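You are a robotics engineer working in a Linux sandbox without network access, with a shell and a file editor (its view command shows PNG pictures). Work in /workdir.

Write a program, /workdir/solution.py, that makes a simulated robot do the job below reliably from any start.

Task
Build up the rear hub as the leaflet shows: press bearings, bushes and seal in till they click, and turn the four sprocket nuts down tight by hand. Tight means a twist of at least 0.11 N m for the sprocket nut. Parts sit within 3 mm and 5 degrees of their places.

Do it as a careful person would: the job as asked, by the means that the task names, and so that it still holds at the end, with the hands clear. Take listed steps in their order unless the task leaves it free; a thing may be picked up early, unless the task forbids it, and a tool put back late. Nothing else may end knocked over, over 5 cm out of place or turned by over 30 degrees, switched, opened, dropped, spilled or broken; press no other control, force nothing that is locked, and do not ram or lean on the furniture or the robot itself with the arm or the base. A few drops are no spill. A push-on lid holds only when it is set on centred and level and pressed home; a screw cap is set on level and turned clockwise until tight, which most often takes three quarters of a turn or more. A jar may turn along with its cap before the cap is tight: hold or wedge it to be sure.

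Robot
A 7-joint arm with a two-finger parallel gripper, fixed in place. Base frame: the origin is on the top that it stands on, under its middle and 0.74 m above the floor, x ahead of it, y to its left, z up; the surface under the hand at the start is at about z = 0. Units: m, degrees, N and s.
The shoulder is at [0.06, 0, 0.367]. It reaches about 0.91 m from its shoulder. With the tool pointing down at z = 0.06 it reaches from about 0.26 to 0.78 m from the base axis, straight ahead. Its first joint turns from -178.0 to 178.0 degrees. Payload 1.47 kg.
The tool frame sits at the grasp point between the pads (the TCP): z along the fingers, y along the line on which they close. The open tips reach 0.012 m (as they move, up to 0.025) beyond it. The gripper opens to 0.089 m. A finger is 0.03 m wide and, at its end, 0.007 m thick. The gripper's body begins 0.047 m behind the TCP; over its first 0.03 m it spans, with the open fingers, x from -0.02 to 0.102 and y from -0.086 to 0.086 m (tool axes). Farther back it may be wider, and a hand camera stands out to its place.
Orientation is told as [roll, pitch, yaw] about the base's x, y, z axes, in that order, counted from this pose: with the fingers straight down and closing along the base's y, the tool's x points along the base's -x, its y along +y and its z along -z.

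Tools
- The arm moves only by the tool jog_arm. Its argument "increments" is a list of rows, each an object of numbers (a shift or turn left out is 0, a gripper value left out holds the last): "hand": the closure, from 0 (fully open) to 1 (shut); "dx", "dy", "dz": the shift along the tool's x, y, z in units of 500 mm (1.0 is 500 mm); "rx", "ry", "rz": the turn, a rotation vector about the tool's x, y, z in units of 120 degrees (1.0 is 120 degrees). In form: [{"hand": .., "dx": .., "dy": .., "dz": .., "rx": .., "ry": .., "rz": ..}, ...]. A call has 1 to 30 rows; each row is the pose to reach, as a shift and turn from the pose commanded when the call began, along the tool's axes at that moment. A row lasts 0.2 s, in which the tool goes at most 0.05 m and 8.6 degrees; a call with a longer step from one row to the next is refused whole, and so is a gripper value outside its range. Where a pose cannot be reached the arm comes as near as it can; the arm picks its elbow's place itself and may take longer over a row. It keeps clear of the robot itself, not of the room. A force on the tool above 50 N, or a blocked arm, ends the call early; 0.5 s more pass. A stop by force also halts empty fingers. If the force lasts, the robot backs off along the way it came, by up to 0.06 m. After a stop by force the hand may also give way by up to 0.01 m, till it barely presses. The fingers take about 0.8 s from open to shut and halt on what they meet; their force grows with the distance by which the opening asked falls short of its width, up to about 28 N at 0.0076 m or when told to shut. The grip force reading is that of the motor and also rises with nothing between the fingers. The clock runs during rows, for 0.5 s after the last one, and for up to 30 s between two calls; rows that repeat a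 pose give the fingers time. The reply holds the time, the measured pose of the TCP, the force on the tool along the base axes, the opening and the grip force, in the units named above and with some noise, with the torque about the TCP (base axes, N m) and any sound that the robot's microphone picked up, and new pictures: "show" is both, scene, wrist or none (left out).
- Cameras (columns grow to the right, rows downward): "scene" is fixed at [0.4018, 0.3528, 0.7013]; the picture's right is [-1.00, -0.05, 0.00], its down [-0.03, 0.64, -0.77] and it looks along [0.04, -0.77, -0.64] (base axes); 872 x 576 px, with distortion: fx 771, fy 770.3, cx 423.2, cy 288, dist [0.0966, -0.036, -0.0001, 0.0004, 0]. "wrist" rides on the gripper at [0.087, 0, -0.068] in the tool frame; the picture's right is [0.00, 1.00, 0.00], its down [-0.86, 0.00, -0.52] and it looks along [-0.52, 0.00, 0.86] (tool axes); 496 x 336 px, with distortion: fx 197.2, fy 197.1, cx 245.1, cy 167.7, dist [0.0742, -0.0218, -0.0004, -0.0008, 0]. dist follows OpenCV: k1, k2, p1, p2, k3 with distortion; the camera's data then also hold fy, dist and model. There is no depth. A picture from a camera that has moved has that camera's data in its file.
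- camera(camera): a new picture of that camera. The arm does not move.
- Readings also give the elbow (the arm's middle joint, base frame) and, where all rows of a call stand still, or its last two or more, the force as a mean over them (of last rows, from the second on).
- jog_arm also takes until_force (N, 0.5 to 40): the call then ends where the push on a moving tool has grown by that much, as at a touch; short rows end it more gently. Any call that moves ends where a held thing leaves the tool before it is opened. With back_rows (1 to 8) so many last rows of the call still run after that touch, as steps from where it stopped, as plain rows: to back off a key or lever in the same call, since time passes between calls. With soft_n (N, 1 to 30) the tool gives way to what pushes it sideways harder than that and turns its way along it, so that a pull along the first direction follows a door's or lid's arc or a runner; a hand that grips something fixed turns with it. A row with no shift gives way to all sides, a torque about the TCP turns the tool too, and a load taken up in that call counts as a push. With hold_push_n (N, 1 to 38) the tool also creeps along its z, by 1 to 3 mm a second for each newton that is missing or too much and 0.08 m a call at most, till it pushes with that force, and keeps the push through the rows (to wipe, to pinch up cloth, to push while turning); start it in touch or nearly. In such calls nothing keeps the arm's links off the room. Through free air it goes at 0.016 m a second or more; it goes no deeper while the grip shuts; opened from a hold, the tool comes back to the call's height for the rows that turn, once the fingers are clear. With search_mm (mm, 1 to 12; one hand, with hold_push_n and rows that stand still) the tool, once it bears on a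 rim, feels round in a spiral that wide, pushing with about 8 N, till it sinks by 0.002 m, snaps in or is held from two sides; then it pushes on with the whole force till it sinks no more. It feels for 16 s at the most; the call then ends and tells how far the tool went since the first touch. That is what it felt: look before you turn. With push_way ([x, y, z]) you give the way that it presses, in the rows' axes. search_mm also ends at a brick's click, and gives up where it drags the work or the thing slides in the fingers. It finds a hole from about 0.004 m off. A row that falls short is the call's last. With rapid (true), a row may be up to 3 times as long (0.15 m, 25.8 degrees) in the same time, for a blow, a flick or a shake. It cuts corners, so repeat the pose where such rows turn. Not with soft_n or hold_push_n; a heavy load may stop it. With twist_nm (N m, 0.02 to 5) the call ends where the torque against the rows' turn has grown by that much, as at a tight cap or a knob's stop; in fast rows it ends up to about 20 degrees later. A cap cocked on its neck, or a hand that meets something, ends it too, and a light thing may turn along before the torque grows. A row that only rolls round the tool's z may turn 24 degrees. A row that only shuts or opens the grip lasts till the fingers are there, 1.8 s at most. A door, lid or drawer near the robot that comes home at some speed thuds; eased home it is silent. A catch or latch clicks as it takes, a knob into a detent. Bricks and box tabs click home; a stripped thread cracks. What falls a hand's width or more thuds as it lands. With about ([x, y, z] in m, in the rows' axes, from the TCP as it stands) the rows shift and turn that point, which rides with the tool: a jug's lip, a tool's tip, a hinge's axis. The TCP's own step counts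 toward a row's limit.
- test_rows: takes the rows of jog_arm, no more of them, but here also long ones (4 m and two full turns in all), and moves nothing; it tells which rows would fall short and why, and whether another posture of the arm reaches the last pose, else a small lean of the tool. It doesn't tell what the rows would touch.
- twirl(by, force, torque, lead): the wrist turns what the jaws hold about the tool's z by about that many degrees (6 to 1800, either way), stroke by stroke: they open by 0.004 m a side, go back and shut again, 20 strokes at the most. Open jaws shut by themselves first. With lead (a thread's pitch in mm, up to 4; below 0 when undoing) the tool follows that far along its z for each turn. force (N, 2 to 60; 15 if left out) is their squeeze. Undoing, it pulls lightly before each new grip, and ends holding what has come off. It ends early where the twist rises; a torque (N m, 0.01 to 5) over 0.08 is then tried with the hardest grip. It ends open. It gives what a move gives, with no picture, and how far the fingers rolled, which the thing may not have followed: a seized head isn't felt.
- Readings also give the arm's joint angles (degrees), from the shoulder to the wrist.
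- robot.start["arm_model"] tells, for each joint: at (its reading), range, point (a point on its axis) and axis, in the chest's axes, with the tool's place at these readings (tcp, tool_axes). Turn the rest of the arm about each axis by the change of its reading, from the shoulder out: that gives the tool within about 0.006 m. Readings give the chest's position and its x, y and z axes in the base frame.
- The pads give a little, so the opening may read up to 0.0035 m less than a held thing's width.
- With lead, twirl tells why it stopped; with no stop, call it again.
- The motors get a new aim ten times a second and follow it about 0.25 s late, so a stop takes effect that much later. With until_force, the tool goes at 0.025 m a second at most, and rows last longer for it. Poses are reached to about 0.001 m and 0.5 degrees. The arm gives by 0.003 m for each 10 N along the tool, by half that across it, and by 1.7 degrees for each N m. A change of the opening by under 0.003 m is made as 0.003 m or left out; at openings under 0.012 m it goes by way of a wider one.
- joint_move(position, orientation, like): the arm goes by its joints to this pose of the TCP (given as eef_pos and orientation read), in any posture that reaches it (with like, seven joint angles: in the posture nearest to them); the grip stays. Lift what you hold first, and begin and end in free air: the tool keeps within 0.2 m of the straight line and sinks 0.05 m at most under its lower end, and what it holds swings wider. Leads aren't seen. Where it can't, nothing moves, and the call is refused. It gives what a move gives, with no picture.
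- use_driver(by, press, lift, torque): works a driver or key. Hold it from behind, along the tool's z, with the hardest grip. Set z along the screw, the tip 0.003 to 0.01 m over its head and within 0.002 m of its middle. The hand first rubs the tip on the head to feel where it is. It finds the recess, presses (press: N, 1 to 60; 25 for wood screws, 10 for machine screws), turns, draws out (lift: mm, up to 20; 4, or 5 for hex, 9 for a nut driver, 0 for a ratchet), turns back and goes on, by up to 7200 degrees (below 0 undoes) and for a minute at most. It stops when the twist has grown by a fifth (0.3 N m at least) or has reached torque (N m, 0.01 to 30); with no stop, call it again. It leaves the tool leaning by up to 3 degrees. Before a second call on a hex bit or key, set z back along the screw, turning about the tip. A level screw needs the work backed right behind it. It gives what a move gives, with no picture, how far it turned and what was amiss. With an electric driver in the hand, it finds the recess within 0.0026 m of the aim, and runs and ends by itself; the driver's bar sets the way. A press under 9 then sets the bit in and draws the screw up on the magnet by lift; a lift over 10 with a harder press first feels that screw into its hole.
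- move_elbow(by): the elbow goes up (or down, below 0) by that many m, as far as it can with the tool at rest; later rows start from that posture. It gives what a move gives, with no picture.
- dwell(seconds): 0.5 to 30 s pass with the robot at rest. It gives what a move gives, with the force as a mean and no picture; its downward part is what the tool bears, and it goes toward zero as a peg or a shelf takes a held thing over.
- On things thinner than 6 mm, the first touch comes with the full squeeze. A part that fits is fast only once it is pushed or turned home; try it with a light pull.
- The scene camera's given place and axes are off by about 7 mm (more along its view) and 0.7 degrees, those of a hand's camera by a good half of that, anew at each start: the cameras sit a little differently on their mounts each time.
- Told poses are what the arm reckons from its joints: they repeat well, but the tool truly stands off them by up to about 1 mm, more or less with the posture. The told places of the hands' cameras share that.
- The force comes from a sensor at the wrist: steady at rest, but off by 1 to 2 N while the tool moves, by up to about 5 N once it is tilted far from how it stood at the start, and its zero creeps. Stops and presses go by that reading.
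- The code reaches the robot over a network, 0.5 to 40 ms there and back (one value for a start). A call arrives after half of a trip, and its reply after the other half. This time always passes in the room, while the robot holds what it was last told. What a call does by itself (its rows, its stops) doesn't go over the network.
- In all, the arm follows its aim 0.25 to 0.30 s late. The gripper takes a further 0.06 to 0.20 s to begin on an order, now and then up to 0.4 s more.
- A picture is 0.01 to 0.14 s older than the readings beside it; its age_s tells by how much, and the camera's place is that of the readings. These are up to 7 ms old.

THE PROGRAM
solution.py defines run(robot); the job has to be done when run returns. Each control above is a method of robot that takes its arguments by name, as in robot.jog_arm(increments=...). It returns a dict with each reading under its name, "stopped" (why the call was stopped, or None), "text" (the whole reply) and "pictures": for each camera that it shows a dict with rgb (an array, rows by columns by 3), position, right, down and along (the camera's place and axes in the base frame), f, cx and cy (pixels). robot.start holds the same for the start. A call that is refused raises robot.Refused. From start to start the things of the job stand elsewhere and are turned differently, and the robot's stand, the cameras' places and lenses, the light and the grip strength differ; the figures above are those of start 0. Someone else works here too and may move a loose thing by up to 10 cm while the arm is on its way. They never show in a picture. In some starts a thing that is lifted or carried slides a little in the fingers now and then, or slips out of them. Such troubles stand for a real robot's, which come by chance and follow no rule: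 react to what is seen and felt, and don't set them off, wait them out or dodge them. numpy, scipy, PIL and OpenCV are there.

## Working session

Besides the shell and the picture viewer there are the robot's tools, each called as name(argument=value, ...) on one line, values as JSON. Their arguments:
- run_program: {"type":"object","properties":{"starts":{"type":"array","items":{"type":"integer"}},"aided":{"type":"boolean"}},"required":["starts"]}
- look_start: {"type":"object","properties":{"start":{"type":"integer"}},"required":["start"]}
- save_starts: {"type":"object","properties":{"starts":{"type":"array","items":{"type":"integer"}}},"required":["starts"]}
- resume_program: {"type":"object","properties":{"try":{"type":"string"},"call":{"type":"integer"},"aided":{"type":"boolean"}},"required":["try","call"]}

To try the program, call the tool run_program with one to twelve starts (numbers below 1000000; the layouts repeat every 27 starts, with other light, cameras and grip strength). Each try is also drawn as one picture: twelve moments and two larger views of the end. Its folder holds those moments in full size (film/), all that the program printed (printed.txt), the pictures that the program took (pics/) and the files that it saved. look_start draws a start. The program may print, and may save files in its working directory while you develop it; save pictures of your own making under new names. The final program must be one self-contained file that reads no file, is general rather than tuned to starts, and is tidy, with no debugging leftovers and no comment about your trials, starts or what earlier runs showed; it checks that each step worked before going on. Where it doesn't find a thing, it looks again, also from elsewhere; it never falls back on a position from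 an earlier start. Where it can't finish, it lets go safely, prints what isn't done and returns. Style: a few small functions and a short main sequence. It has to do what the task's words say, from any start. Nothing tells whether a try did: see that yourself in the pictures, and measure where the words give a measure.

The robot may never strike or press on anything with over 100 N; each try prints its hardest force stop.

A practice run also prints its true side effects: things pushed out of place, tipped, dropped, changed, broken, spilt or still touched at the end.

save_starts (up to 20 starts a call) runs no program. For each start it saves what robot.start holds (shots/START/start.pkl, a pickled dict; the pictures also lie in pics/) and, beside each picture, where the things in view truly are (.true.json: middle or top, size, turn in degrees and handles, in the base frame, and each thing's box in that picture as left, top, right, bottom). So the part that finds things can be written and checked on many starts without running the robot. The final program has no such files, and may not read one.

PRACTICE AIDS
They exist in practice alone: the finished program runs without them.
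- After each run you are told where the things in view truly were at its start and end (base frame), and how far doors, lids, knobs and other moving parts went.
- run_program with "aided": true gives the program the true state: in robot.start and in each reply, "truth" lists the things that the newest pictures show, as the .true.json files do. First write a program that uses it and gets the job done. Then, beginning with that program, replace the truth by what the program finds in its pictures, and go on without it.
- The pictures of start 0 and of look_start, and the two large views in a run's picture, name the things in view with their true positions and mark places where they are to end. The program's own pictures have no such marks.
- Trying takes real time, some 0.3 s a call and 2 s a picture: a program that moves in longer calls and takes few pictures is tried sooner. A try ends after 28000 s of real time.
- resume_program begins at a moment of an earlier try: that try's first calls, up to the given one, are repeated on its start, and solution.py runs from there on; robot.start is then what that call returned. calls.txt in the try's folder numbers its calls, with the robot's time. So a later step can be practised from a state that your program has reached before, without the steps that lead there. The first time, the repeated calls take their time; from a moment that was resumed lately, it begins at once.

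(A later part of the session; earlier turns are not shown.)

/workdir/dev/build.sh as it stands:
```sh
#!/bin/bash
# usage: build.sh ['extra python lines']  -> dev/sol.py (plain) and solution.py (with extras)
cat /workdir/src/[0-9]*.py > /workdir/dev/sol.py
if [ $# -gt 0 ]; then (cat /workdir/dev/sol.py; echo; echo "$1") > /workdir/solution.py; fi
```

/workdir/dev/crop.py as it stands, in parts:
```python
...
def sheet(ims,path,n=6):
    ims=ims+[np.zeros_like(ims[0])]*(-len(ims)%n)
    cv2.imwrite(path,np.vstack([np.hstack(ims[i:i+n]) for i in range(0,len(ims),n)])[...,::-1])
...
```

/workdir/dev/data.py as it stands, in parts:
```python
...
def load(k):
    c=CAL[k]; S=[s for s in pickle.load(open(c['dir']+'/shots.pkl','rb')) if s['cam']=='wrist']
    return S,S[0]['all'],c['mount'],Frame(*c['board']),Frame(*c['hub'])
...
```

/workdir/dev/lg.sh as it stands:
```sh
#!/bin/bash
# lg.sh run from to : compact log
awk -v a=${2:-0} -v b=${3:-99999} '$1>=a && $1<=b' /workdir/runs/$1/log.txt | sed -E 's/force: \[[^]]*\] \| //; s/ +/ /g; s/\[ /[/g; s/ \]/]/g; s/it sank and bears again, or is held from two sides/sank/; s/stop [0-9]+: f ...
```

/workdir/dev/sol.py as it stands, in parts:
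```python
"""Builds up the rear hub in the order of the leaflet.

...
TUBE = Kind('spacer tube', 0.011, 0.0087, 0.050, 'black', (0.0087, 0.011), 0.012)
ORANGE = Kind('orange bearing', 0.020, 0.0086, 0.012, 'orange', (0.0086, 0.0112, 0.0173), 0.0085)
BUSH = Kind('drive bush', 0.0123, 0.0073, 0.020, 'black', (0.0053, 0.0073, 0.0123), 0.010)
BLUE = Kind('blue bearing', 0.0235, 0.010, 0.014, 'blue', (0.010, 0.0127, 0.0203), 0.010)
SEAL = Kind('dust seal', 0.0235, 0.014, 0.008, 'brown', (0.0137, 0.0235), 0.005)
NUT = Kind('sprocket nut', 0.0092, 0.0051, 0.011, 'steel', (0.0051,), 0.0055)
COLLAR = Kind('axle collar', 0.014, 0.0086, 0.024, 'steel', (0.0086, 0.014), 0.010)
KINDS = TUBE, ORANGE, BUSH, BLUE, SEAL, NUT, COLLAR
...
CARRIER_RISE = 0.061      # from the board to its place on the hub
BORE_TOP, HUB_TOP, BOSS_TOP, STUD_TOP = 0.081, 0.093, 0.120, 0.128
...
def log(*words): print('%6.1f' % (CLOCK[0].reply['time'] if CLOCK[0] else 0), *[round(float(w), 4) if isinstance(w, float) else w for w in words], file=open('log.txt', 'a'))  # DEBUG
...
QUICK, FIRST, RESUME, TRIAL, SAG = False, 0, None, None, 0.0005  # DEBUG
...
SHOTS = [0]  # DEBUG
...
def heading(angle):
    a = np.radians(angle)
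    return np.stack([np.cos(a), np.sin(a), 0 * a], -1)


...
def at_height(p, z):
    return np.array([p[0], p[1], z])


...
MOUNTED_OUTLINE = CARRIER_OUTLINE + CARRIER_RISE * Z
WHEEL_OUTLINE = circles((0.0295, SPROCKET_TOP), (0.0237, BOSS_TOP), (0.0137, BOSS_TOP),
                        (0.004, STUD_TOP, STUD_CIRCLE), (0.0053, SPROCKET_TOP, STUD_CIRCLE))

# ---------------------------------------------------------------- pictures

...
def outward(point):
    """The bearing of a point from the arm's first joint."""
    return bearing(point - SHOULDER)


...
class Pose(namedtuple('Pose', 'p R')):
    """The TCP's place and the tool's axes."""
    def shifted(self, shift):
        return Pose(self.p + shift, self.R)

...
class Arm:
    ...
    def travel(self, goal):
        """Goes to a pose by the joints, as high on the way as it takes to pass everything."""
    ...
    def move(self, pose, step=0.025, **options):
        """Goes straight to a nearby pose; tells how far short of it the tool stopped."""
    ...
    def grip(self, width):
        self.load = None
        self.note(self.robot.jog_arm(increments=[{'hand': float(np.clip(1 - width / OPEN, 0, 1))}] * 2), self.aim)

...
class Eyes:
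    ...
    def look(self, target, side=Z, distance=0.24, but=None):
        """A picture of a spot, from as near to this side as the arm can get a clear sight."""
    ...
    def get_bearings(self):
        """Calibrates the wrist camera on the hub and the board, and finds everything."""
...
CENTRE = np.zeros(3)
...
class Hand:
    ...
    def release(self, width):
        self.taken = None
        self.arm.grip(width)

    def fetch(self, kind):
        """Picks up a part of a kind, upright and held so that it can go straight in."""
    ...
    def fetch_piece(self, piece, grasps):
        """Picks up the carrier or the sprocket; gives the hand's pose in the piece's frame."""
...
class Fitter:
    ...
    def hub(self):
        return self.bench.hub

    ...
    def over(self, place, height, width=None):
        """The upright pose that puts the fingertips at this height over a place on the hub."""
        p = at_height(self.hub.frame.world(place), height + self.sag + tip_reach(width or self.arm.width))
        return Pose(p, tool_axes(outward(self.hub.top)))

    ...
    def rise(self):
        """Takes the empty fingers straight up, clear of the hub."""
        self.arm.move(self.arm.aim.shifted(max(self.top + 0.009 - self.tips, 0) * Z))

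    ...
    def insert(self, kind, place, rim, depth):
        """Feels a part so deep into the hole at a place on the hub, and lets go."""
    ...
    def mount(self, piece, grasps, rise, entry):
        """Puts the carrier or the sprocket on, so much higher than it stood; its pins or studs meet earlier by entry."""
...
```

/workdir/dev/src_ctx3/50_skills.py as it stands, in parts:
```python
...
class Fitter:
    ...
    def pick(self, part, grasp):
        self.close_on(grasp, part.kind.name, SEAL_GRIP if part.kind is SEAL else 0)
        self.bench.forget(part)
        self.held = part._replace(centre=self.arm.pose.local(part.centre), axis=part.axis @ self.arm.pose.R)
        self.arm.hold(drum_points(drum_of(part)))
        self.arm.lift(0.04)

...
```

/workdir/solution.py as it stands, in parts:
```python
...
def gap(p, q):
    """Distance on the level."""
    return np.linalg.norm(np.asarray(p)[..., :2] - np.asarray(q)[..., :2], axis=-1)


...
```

```bash
cd /workdir; cat dev/crop.py | head -30; python - <<'E'
import sys; sys.path.insert(0,'/workdir/dev')
import pickle, numpy as np
def shots(run):
    f=open(f'/workdir/runs/{run}/shots.pkl','rb'); out=[]
    while True:
        try: out.append(pickle.load(f))
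        except EOFError: return out
for run,t0,t1 in (('030_start37',165,190),('030_start45',250,270),('030_start43',450,530)):
    for s in shots(run):
        if t0<s['time']<t1:
            T=[(t['name'][-4:],t['centre'],t['tilt']) for t in s['truth'] if ('bush' in t['name'] or 'seal' in t['name']) and np.linalg.norm(np.array(t['centre'])-s['p'])<0.06]
            print(run,s['time'],s['p'].round(3),s['width'],T)
E
grep -A12 "== 5" runs/030_start37/log.txt | head -1; W=190 dev/lg.sh 030_start37 165 190 | grep -v -E "collar|nut|seal|blue"; cat runs/030_start37/calls.txt | awk '$2>168 && $2<190'
```

```text
import sys,pickle,numpy as np,cv2
sys.path.insert(0,'/workdir/dev')
from sol import *
def shots(run):
    f=open('/workdir/runs/%s/shots.pkl'%run,'rb'); out=[]
    while True:
        try: out.append(pickle.load(f))
        except EOFError: return out
def crops(run,name,maxd=0.2,size=28,zoom=7):
    out=[]
    for s in shots(run):
        v=View(s)
        for t in s['truth']:
            if name in t['name']:
                c=np.array(t['centre']); d=np.linalg.norm(c-v.place); px=v.project(c)
                x,y=int(px.real),int(px.imag)
                if d<maxd and size<x<496-size and size<y<336-size and c[2]<0.05:
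                    im=cv2.resize(np.uint8(s['rgb'])[y-size:y+size,x-size:x+size],None,fx=zoom*.6,fy=zoom*.6,interpolation=cv2.INTER_CUBIC)
                    im=np.uint8(255*(im/255)**0.6)
                    cv2.putText(im,'%.0fs t%s y%s'%(s['time'],t['tilt'],t['yaw']),(2,14),0,0.5,(255,255,0),1)
                    out.append(im)
    return out
def sheet(ims,path,n=6):
    ims=ims+[np.zeros_like(ims[0])]*(-len(ims)%n)
    cv2.imwrite(path,np.vstack([np.hstack(ims[i:i+n]) for i in range(0,len(ims),n)])[...,::-1])
if __name__=='__main__':
    sheet(crops(sys.argv[1],sys.argv[2],float(sys.argv[3]))[:24],'/workdir/dev/o.png')
030_start37 167.9 [ 0.399 -0.552  0.113] 0.0381 []
030_start37 177.1 [ 0.511 -0.622  0.18 ] 0.0239 [('bush', [0.516, -0.628, 0.156], 20)]
030_start37 178.8 [ 0.417 -0.529  0.18 ] 0.0239 [('bush', [0.423, -0.535, 0.155], 20)]
030_start37 180.4 [ 0.325 -0.435  0.18 ] 0.0239 [('bush', [0.33, -0.441, 0.156], 20)]
030_start37 181.8 [ 0.232 -0.341  0.18 ] 0.0239 [('bush', [0.237, -0.348, 0.155], 20)]
030_start37 183.4 [ 0.142 -0.253  0.196] 0.0239 [('bush', [0.142, -0.252, 0.17], 0)]
030_start37 184.9 [ 0.05  -0.174  0.215] 0.0239 [('bush', [0.05, -0.164, 0.191], 20)]
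030_start45 251.4 [ 0.516 -0.641  0.094] 0.038 []
030_start45 260.3 [ 0.536 -0.66   0.166] 0.0236 [('bush', [0.542, -0.669, 0.133], 4)]
030_start45 261.6 [ 0.471 -0.616  0.18 ] 0.0236 [('bush', [0.471, -0.614, 0.145], 24)]
030_start45 263.2 [ 0.375 -0.526  0.18 ] 0.0236 [('bush', [0.374, -0.524, 0.145], 24)]
030_start45 264.8 [ 0.283 -0.438  0.18 ] 0.0 []
030_start45 266.3 [ 0.183 -0.345  0.179] 0.0 []
030_start45 267.8 [ 0.089 -0.261  0.196] 0.0 []
030_start43 459.5 [ 0.566 -0.595  0.175] 0.0 []
030_start43 461.6 [ 0.489 -0.526  0.179] 0.0 []
030_start43 463.0 [ 0.393 -0.434  0.179] 0.0 []
030_start43 464.4 [ 0.299 -0.343  0.179] 0.0 []
030_start43 465.9 [ 0.207 -0.257  0.196] 0.0 []
030_start43 490.7 [ 0.595 -0.493  0.103] 0.0604 []
030_start43 506.7 [ 0.454 -0.418  0.104] 0.06 []
030_start43 517.0 [ 0.566 -0.596  0.175] 0.0 []
030_start43 518.3 [ 0.488 -0.526  0.18 ] 0.0 []
030_start43 519.8 [ 0.393 -0.434  0.179] 0.0 []
030_start43 521.1 [ 0.299 -0.343  0.179] 0.0 []
030_start43 522.6 [ 0.207 -0.256  0.196] 0.0 []
 316.2 == 5 drive bush call 189
 167.9 refit 1 drive bush [0.4002 -0.5523 0.028] tilt 0 to 0 score 1.21 [0.5 -0.6 0.] [true e bush off [-1.8 -1.3 -0.] tilt 0 yaw -136.0]
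 172.9 closed short 0.0005 w 0.0239 27.6 [-0.2, -0.7, -0.2]
 174.4 lost load 0.0239 1.6 [0.3991 -0.5521 0.1026] .07, -0.01, -0.01]
 174.4 AGAIN the part slipped out of the fingers
 184.9 drive bush [0.5317 -0.599 0.01] tilt 0 to 0 score 1.22
 184.9 drive bush [0.3577 -0.5442 0.0123] tilt 90 to -134 score 1.13
 184.9 spacer tube [0.4826 -0.5888 0.043] tilt 0 to 0 score 0.58
 184.9 spacer tube [0.3925 -0.4956 0.043] tilt 0 to 0 score 0.62
 184.9 spacer tube [0.2123 -0.3033 0.043] tilt 0 to 0 score 0.42
 184.9 spacer tube [0.3039 -0.3973 0.043] tilt 0 to 0 score 0.59
 184.9 spacer tube [0.41 -0.505 0.043] tilt 0 to 0 score 0.29
 184.9 grasp [-0.006 -0. 0.0189] facing 30.0 tilt 20.0 0.0376 20
100 171.5 s jog_arm
101 172.9 s jog_arm
102 174.4 s jog_arm
103 175.4 s jog_arm
104 177.1 s joint_move
105 177.1 s camera
106 178.8 s joint_move
107 178.8 s camera
108 180.4 s joint_move
109 180.5 s camera
110 181.8 s joint_move
111 181.8 s camera
112 183.4 s joint_move
113 183.4 s camera
114 184.9 s joint_move
115 185.0 s camera
```

```bash
cd /workdir; W=190 dev/lg.sh 030_start47 240 345 | grep -v -E "collar|nut|seal|blue"; W=190 dev/lg.sh 030_start47 0 1100 | awk '/== 14/{p=1} p' | head -40
```

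```text
 246.5 touch off 1.4 F
 248.8 HEARD snap
 248.8 press 34 0.0953 heard: snap | F
 249.6 == 5 drive bush call 152
 249.6 grasp [-0.003 -0. 0.0249] facing -105.0 tilt -30.0 0.0376 60
 259.3 refit 1 drive bush [0.7597 -0.1914 0.01] tilt 180 to -180 score 1.07 [0. 1.6 0.] [true e bush off [0.7 1.6 0.] tilt 180 yaw 178.0]
 265.1 closed short 0.0007 w 0.0244 27.7 [-0.3, 0.2, 1.2]
 268.4 refused it found no way there; nothing moved [0.5555 -0.0673 0.2] [-7.7128 27.5784 0.0018 154.321 0.0014 -61.8963 -0.0084]
 269.4 refused it found no way there; nothing moved [0.5555 -0.0673 0.25] [-7.7081 14.8863 -0.003 157.4813 0.0016 -52.3643 -0.007]
 270.6 refused it found no way there; nothing moved [0.5555 -0.0673 0.32] [-7.7028 -2.0354 -0.0072 158.8099 0.006 -36.771 -0.011]
 270.6 refused it found no way there; nothing moved [0.5555 -0.0673 0.12] [-7.7179 46.9386 0.0066 146.0784 0.0004 -73.0138 -0.0126]
 270.6 refused it found no way there; nothing moved [0.5555 -0.0673 0.16] [-7.7157 37.4848 0.0047 150.6405 0.0012 -68.1221 -0.0105]
 270.6 refused it found no way there; nothing moved [0.5555 -0.0673 0.2] [-7.7128 27.5784 0.0018 154.321 0.0014 -61.8963 -0.0084]
 270.6 refused it found no way there; nothing moved [0.5555 -0.0673 0.25] [-7.7081 14.8863 -0.003 157.4813 0.0016 -52.3643 -0.007]
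 270.6 refused it found no way there; nothing moved [0.5555 -0.0673 0.32] [-7.7028 -2.0354 -0.0072 158.8099 0.006 -36.771 -0.011]
 275.4 HEARD thud
 275.4 posture [-7.7089 -2.4919 0.001 135.1876 -0.0084 47.3079 0.0325] [-11. 0.1 3.1 131.1 0. 49.6 3.5] the held thing left the tool; the commanded pose is now the measured one
 275.4 lost load 0.0 22.4 [0.4899 -0.0594 0.2444] _force: 22.4
 275.4 AGAIN the part slipped out of the fingers
 286.6 drive bush [0.4944 -0.0636 0.028] tilt 0 to 0 score 1.18
 286.6 grasp [0. 0. 0.0249] facing 0.0 tilt 0.0 0.0376 None
 298.0 refit 1 drive bush [0.4942 -0.0636 0.028] tilt 0 to 0 score 1.25 [-0.2 0. 0.] [true e bush off [0.2 -0.6 -0.] tilt 180 yaw -112.0]
 302.9 closed short 0.0004 w 0.024 27.8 [-0.2, 0.5, 0.7]
 307.5 confirm hub 0.7491 [0.0123 -0.2019 0.0592] yaw 3.8086 [true ar hub off [-0.1 -0.2 -56.] tilt 0 yaw -86.0]
 314.2 lowered drive bush sunk 1.9374 force: [-0.2, 0.4, 0.2]
 317.0 on, short 0.2626 F
 324.2 touch off 0.3 F
 326.6 press 34 0.0953 F
 329.2 press 38 0.0952 F
 331.9 press 40 0.0951 F
 332.7 == 6 carrier call 207
 336.6 confirm hub 0.7518 [0.3153 0.1971 0.0006] yaw 3.8092 [true ar hub off [-0.8 -0. -56.] tilt 0 yaw -86.0]
 340.0 confirm carrier 0.7138 [-0.3129 -0.0908 -0.2528] yaw -0.0443 [true arrier off [-0.2 -0.4 -43.] tilt 0 yaw 0.0]
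 344.8 closed short 0.001 w 0.058 27.8 [-0.1, 0.2, 0.4]
 761.5 == 14 axle collar call 454
 768.4 posture [27.0808 2.7812 0.0012 160.1265 -0.0177 17.096 23.252] [38.6 2.7 -11.3 160.1 1.5 17.3 22.1] None
 768.4 refit 2 None None [true e bush off [-81. 92.8 -71.] tilt 0 yaw 49.0]
 768.4 AGAIN the axle collar is not where it was
 781.0 axle collar [0.6676 -0.1795 0.014] tilt 90 to -85 score 1.04
 781.0 axle collar [0.3695 0.2081 0.014] tilt 90 to -136 score 1.27
 792.4 posture [27.1524 2.7453 0.0012 160.1759 -0.0177 17.0824 23.2465] [38.1 2.8 -10.6 160.2 2. 17. 21.7] None
 792.4 refit 2 None None [true e bush off [-81.5 93.1 -71.] tilt 0 yaw 49.0]
 792.4 AGAIN the axle collar is not where it was
 804.7 axle collar [0.6676 -0.1795 0.014] tilt 90 to -85 score 1.04
 804.7 axle collar [0.3698 0.2085 0.014] tilt 90 to -128 score 1.28
 816.9 posture [27.1917 2.8104 0.0012 160.0861 -0.0177 17.1072 23.2564] [39. 2.7 -11.6 160.1 1.6 17.4 22.] None
 816.9 refit 2 None None [true e bush off [-81.2 93.5 -71.] tilt 0 yaw 49.0]
 816.9 AGAIN the axle collar is not where it was
 829.4 axle collar [0.6676 -0.1792 0.014] tilt 90 to -85 score 1.04
 829.4 axle collar [0.3657 0.2123 0.012] tilt 0 to 0 score 1.28
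 829.4 AGAIN the fingers cannot get at the part
 860.0 axle collar [0.6676 -0.1795 0.014] tilt 90 to -88 score 1.03
 860.0 axle collar [0.3656 0.2138 0.012] tilt 0 to 0 score 1.28
 860.0 AGAIN the fingers cannot get at the part
 891.0 axle collar [0.6676 -0.1795 0.014] tilt 90 to -85 score 1.03
 891.0 axle collar [0.366 0.2126 0.012] tilt 0 to 0 score 1.29
 891.0 AGAIN the fingers cannot get at the part
 920.4 axle collar [0.6673 -0.1797 0.014] tilt 90 to -88 score 1.02
 920.4 axle collar [0.366 0.2123 0.012] tilt 0 to 0 score 1.27
 920.4 AGAIN the fingers cannot get at the part
 949.6 axle collar [0.6681 -0.1795 0.014] tilt 90 to -85 score 1.04
 949.6 axle collar [0.366 0.2133 0.012] tilt 0 to 0 score 1.18
 949.6 AGAIN the fingers cannot get at the part
```

```bash
cd /workdir; W=190 dev/lg.sh 030_start42 0 1100 | awk '/== 1 /{p=1} /== 2 /{p=0} /== 7 /{p=1} /== 8 /{p=0} p' | grep -v -E "collar|nut|seal|bush"; W=190 dev/lg.sh 030_start46 0 1100 | awk '/== 7 /{p=1} /== 8 /{p=0} p' | grep -v -E "collar|nut|seal|bush"
```

```text
 95.1 == 1 orange bearing call 87
 95.1 grasp [0. 0. 0.0214] facing -15.0 tilt 0.0 0.053 None
 102.4 refit 1 orange bearing [0.3852 -0.4261 0.024] tilt 0 to 0 score 0.36 [-0.5 -0.5 0.] [true earing off [0.2 -1.1 0.] tilt 0 yaw -156.0]
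 107.8 closed short 0.0004 w 0.0399 28.2 [-0.1, -0.2, 0.2]
 111.5 confirm hub 0.7704 [0.0251 -0.0266 -0.0325] yaw 38.5365 [true ar hub off [0.1 -0.4 -56.] tilt 0 yaw -51.0]
 117.6 lowered orange bearing sunk 2.3034 force: [0.5, 0.1, 0.6]
 119.2 on, short 1.1966 F
 124.9 touch off 11.6 F
 126.1 press 6 0.1045 F
 132.1 closed short 0.001 w 0.0399 28.1 [0.1, 2.5, 0.9]
 133.7 AGAIN the orange bearing went in askew
 139.1 stood down orange bearing [0.2602 -0.3359 0.024] tilt 0 to -180 score 1.00 short 0.0051 w 0.0399
 141.6 grasp [0. 0. 0.0214] facing 0.0 tilt 0.0 0.053 None
 144.6 refit 1 orange bearing [0.2597 -0.3381 0.024] tilt 0 to 0 score 0.38 [-0.5 -2.1 0.] [true earing off [-0.3 -1.1 0.] tilt 0 yaw -143.0]
 150.0 closed short 0.0007 w 0.0395 28.2 [0.1, 0.2, 0.5]
 153.9 confirm hub 0.7749 [-0.1305 0.2939 0.1124] yaw 38.6489 [true ar hub off [-0. -0.1 -56.] tilt 0 yaw -51.0]
 160.0 lowered orange bearing sunk 2.244 F
 161.9 on, short 0.356 F
 169.6 touch off 1.2 F
 172.1 HEARD snap
 172.1 press 34 0.0929 heard: snap | F
 395.2 == 7 blue bearing call 266
 395.2 grasp [0. 0. 0.02] facing 0.0 tilt 0.0 0.06 None
 401.8 refit 1 blue bearing [0.4511 -0.5083 0.025] tilt 0 to 0 score 0.40 [-0.5 -0.2 0.] [true earing off [0.1 -0.3 -0.] tilt 0 yaw 105.0]
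 407.1 closed short 0.0003 w 0.046 27.6 [0.2, 0.1, 0.3]
 412.3 confirm hub 0.7318 [-0.6354 0.0447 -0.0434] yaw 38.5863 [true ar hub off [-1.3 -0.8 -56.] tilt 0 yaw -51.0]
 418.6 lowered blue bearing sunk 2.4868 F
 420.2 on, short 1.2132 F
 427.4 touch off 18.4 F
 428.5 press 6 0.1303 F
 433.6 closed short 0.0004 w 0.046 27.8 [0.2, 2.8, 0.8]
 435.2 AGAIN the blue bearing went in askew
 442.2 stood down blue bearing [0.3866 -0.4641 0.025] tilt 0 to 180 score 1.00 short 0.0055 w 0.046
 444.8 grasp [0. 0. 0.02] facing 0.0 tilt 0.0 0.06 None
 447.6 refit 1 blue bearing [0.3857 -0.4656 0.025] tilt 0 to 0 score 0.41 [-1. -1.4 0.] [true earing off [-0.3 -0.6 -0.] tilt 0 yaw 100.0]
 453.0 closed short 0.0002 w 0.0456 27.8 [-0.1, 0.2, 0.1]
 460.3 confirm hub 0.7352 [0.1033 -0.0092 0.1032] yaw 38.6896 [true ar hub off [-1.2 -0.8 -56.] tilt 0 yaw -51.0]
 466.6 lowered blue bearing sunk 2.7394 force: [0.6, 0.2, 0.0]
 468.5 on, short -0.5394 F
 479.1 touch off 1.4 F
 481.5 HEARD snap
 481.5 press 34 0.1123 heard: snap | F
 350.7 == 7 blue bearing call 237
 350.7 grasp [0. 0. 0.02] facing 0.0 tilt 0.0 0.06 None
 357.1 refit 1 None None [true earing off [0.8 -62.3 -0.] tilt 0 yaw -46.0]
 357.1 AGAIN the blue bearing is not where it was
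 367.3 blue bearing [0.5336 -0.3941 0.025] tilt 0 to 0 score 0.37
 367.3 grasp [0. 0. 0.02] facing 0.0 tilt 0.0 0.06 None
 377.1 refit 1 blue bearing [0.533 -0.3942 0.025] tilt 0 to 0 score 0.39 [-0.6 -0.2 0.] [true earing off [0. -1.2 -0.] tilt 0 yaw -46.0]
 382.4 closed short 0.001 w 0.0462 27.7 [0.5, 0.1, -0.5]
 387.4 confirm hub 0.7415 [-0.5081 -0.1641 0.1002] yaw 45.1681 [true ar hub off [-0.5 -1. -56.] tilt 0 yaw -45.0]
 393.6 lowered blue bearing sunk 2.5602 force: [0.7, 0.3, -1.0]
 394.7 on, short 1.3398 F
 402.4 searched, short -0.6602 [0.7001 1.2518] went: [0.0004, 0.0012, -0.0021] | stop 2: sank
 412.7 touch off 1.4 F
 415.4 HEARD snap
 415.4 press 34 0.1124 heard: snap | F
```

```bash
cd /workdir/dev; python - <<'E'
from crop import *
S=shots('028_start5')
print([t for t in S[-3]['truth'] if 'gold' in t['name']])
ims=[np.uint8(s['rgb']) for s in S[-6:]]
S=shots('030_start43'); ims+=[np.uint8(s['rgb']) for s in S[-5:-2]]
sheet(ims,'/workdir/dev/o.png',3)
E
cd ..; grep -h -A1 "lowered" runs/02[38]*/log.txt runs/030*/log.txt | awk '/lowered/{k=$3$4} /on, short/{a[k]=a[k]" "sprintf("%.1f",$4)} END{for(k in a){n=split(a[k],v," "); cmd="echo "a[k]" | tr \" \" \"\\n\" | sort -g | uniq -c | awk \047{printf \"%s:%s \", $2, $1}\047"; printf "%s ", k; fflush(); system(cmd); print ""}}'
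```

```text
[{'name': 'gold chain sprocket', 'centre': [0.484, 0.138, 0.088], 'size': [0.151, 0.151, 0.006], 'yaw': -105.0, 'tilt': 70, 'foot_top_z': [-0.011, 0.188]}]
dustseal -0.9:4 -0.8:3 -0.7:4 -0.6:5 -0.5:3 -0.4:1 -0.3:1 0.1:1 0.4:1 0.6:1 1.4:1 
bluebearing -1.0:1 -0.9:1 -0.8:1 -0.7:6 -0.6:4 -0.5:4 -0.4:1 -0.1:1 0.2:1 0.8:1 1.0:1 1.1:1 1.2:1 1.3:1 2.2:1 
sprocketnut -0.9:3 -0.8:1 -0.7:4 -0.6:3 -0.5:2 -0.4:1 -0.3:4 -0.2:4 -0.1:3 -0.0:10 0.1:8 0.2:3 0.3:2 0.4:4 0.5:4 0.6:1 0.7:2 0.8:2 0.9:1 1.0:2 1.2:1 1.3:1 1.8:1 2.4:1 2.6:1 
drivebush -0.2:1 -0.0:3 0.0:1 0.1:10 0.2:17 0.3:20 0.4:11 0.5:9 0.6:5 0.7:1 2.1:1 2.6:1 3.0:1 5.0:1 5.8:1 6.5:1 6.7:1 6.9:1 7.1:2 7.2:3 7.3:1 7.4:2 7.6:3 7.7:2 7.8:2 8.0:1 8.3:2 8.4:2 8.5:1 8.6:1 8.7:1 
axlecollar -0.3:1 0.3:1 0.4:3 1.3:1 1.6:1 3.9:1 5.8:1 6.4:1 7.0:1 
orangebearing -0.0:2 0.0:1 0.1:3 0.2:3 0.3:2 0.4:7 0.5:1 0.7:1 0.8:1 1.2:2 1.6:2 1.8:2 
spacertube -0.1:2 -0.0:2 0.0:1 0.1:2 0.2:10 0.3:7 0.4:2 0.5:2 
```

View /workdir/dev/o.png

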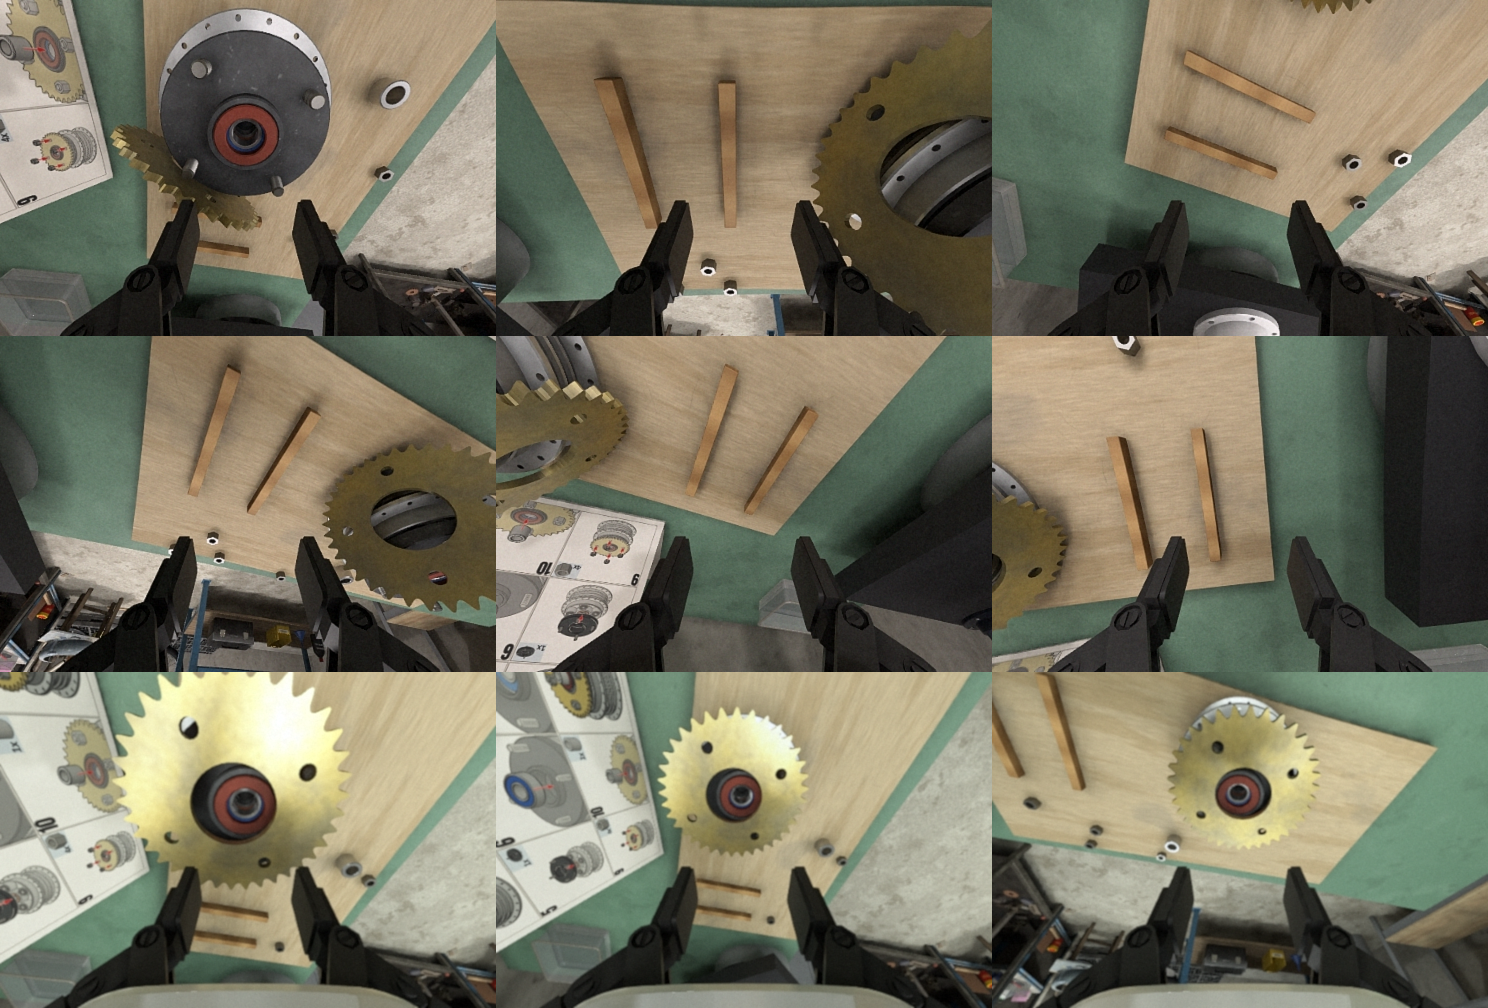

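```bash
cd /workdir
cat > dev/tr7.py <<'E'
def TRIAL(f):
    arm,eyes,hand,bench=f.arm,f.eyes,f.hand,f.bench
    eyes.get_bearings()
    seed=int(np.asarray(arm.robot.start['pictures']['scene']['rgb']).sum()); rng=np.random.default_rng(seed)
    key=tuple(round(v,2) for v in [t for t in arm.robot.start['truth'] if t['name']=='rear hub'][0]['centre'][:2]) if 'truth' in arm.robot.start else None
    scenario=SCEN.get(key,'ABCD'[seed%4]); log('scenario',scenario,key)
    def pictures(name,target,far):
        arm.move(arm.pose.shifted(0.04*Z)); arm.grip(0); n=SHOTS[0]
        for way in (0,100,-100,180):
            with suppress(Lost): eyes.look(target,Z+0.55*heading(outward(target)+way),far,bench.hub)
        log('DATA',name,n,SHOTS[0]); pickle.dump((name,n,SHOTS[0],eyes.mount,bench.board.pose,bench.hub.frame.pose,bench.hub.bulk,[(p.name,p.frame.pose) for p in bench.pieces],[(KINDS.index(p.kind),*p[1:]) for p in bench.parts]),open('drops.pkl','ab'))
    def drop(kind):
        try:
            hand.fetch(kind)
            above=f.over(CENTRE,f.top+0.045); arm.travel(above.shifted(-0.03*above.R[:,0]*-1*0+np.r_[rng.uniform(-.045,.045,2),rng.uniform(0,0.03)]))
            hand.release(arm.width+0.012); pictures(kind.name,bench.hub.top,0.2)
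        except Trouble as e: log('trouble',e); hand.taken=None; arm.grip(0.07)
    def drop_piece(piece,grasps,rise):
        home=piece.frame.origin
        hand.fetch_piece(piece,grasps); share=rng.uniform(0.3,1.0); log('share',share)
        arm.travel(Pose(at_height(hand.taken_at.p+share*(bench.hub.frame.origin-home),hand.taken_at.p[2]+rise),arm.aim.R))
        hand.release(arm.width+0.012); keepb=bench.hub.bulk; bench.hub.bulk=keepb
        pictures(piece.name,at_height(0.7*bench.hub.frame.origin+0.3*home,0.1),0.3)
    def mount_carrier():
        f.mount(bench.carrier,carrier_grasps,CARRIER_RISE,0.014); f.hub.outline,f.hub.bulk=MOUNTED_OUTLINE,f.hub.bulk+[(0.065,0.11),(0.057,0.129)]; f.rise()
    if scenario=='A':
        for kind in (TUBE,ORANGE,BUSH,BUSH,BUSH): drop(kind)
    if scenario=='B':
        drop_piece(bench.carrier,carrier_grasps,0.11)
    if scenario=='C':
        mount_carrier(); drop(BLUE); drop(SEAL)
    if scenario=='E':
        mount_carrier(); drop_piece(bench.sprocket,sprocket_grasps,0.135)
    if scenario=='D':
        mount_carrier(); f.mount(bench.sprocket,sprocket_grasps,BOSS_TOP-0.0325,0.009); f.hub.outline,f.hub.bulk=WHEEL_OUTLINE,f.hub.bulk[:2]+[(0.077,0.116),(0.062,0.129)]; f.rise()
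        for kind in (NUT,NUT,COLLAR,NUT): drop(kind)
E
python - <<'E'
import json,glob
for L in range(27):
    T=json.load(open(glob.glob(f'/workdir/shots/{L}/pics/*scene*.true.json')[0]))
    T=T if isinstance(T,list) else T.get('things',T)
    h=[t for t in T if t['name']=='rear hub']
    print(L,h and (h[0].get('centre') or h[0].get('middle')),end='; ')
E
```

```text
0 [0.275, -0.494, 0.056]; 1 [0.39, -0.307, 0.056]; 2 [0.311, -0.47, 0.056]; 3 [0.565, -0.098, 0.056]; 4 [0.358, -0.279, 0.056]; 5 [0.546, 0.102, 0.056]; 6 [0.464, -0.243, 0.056]; 7 [0.412, -0.351, 0.056]; 8 [0.479, -0.222, 0.056]; 9 [0.404, -0.281, 0.056]; 10 [0.407, -0.208, 0.056]; 11 [0.303, 0.385, 0.056]; 12 [0.522, 0.04, 0.056]; 13 [0.388, -0.318, 0.056]; 14 [0.527, 0.051, 0.056]; 15 [0.444, -0.301, 0.056]; 16 [0.515, -0.261, 0.056]; 17 [0.393, -0.314, 0.056]; 18 [0.432, -0.335, 0.056]; 19 [0.464, -0.243, 0.056]; 20 [0.483, 0.087, 0.056]; 21 [0.525, -0.147, 0.056]; 22 [0.429, -0.233, 0.056]; 23 [0.476, 0.104, 0.056]; 24 [0.432, -0.303, 0.056]; 25 [0.292, 0.4, 0.056]; 26 [0.593, 0.036, 0.056]; 
```

```bash
cd /workdir; python - <<'E'
s=open('dev/tr7.py').read()
a=s.index("    key=tuple"); b=s.index("    def pictures")
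s=s[:a]+"""    SCEN={(.546,.102):'A',(.412,-.351):'A',(.565,-.098):'B',(.525,-.147):'B',(.407,-.208):'B',(.527,.051):'C',(.515,-.261):'C',(.444,-.301):'E',(.483,.087):'E',(.292,.4):'E',(.593,.036):'D',(.429,-.233):'D'}
    scenario=SCEN[min(SCEN,key=lambda k:gap(k,bench.hub.frame.origin))]; log('scenario',scenario)
"""+s[b:]
open('dev/tr7.py','w').write(s)
E
dev/build.sh "$(cat dev/tr7.py)"; python -c "import ast;ast.parse(open('/workdir/solution.py').read())"
```

```text
(no output)
```

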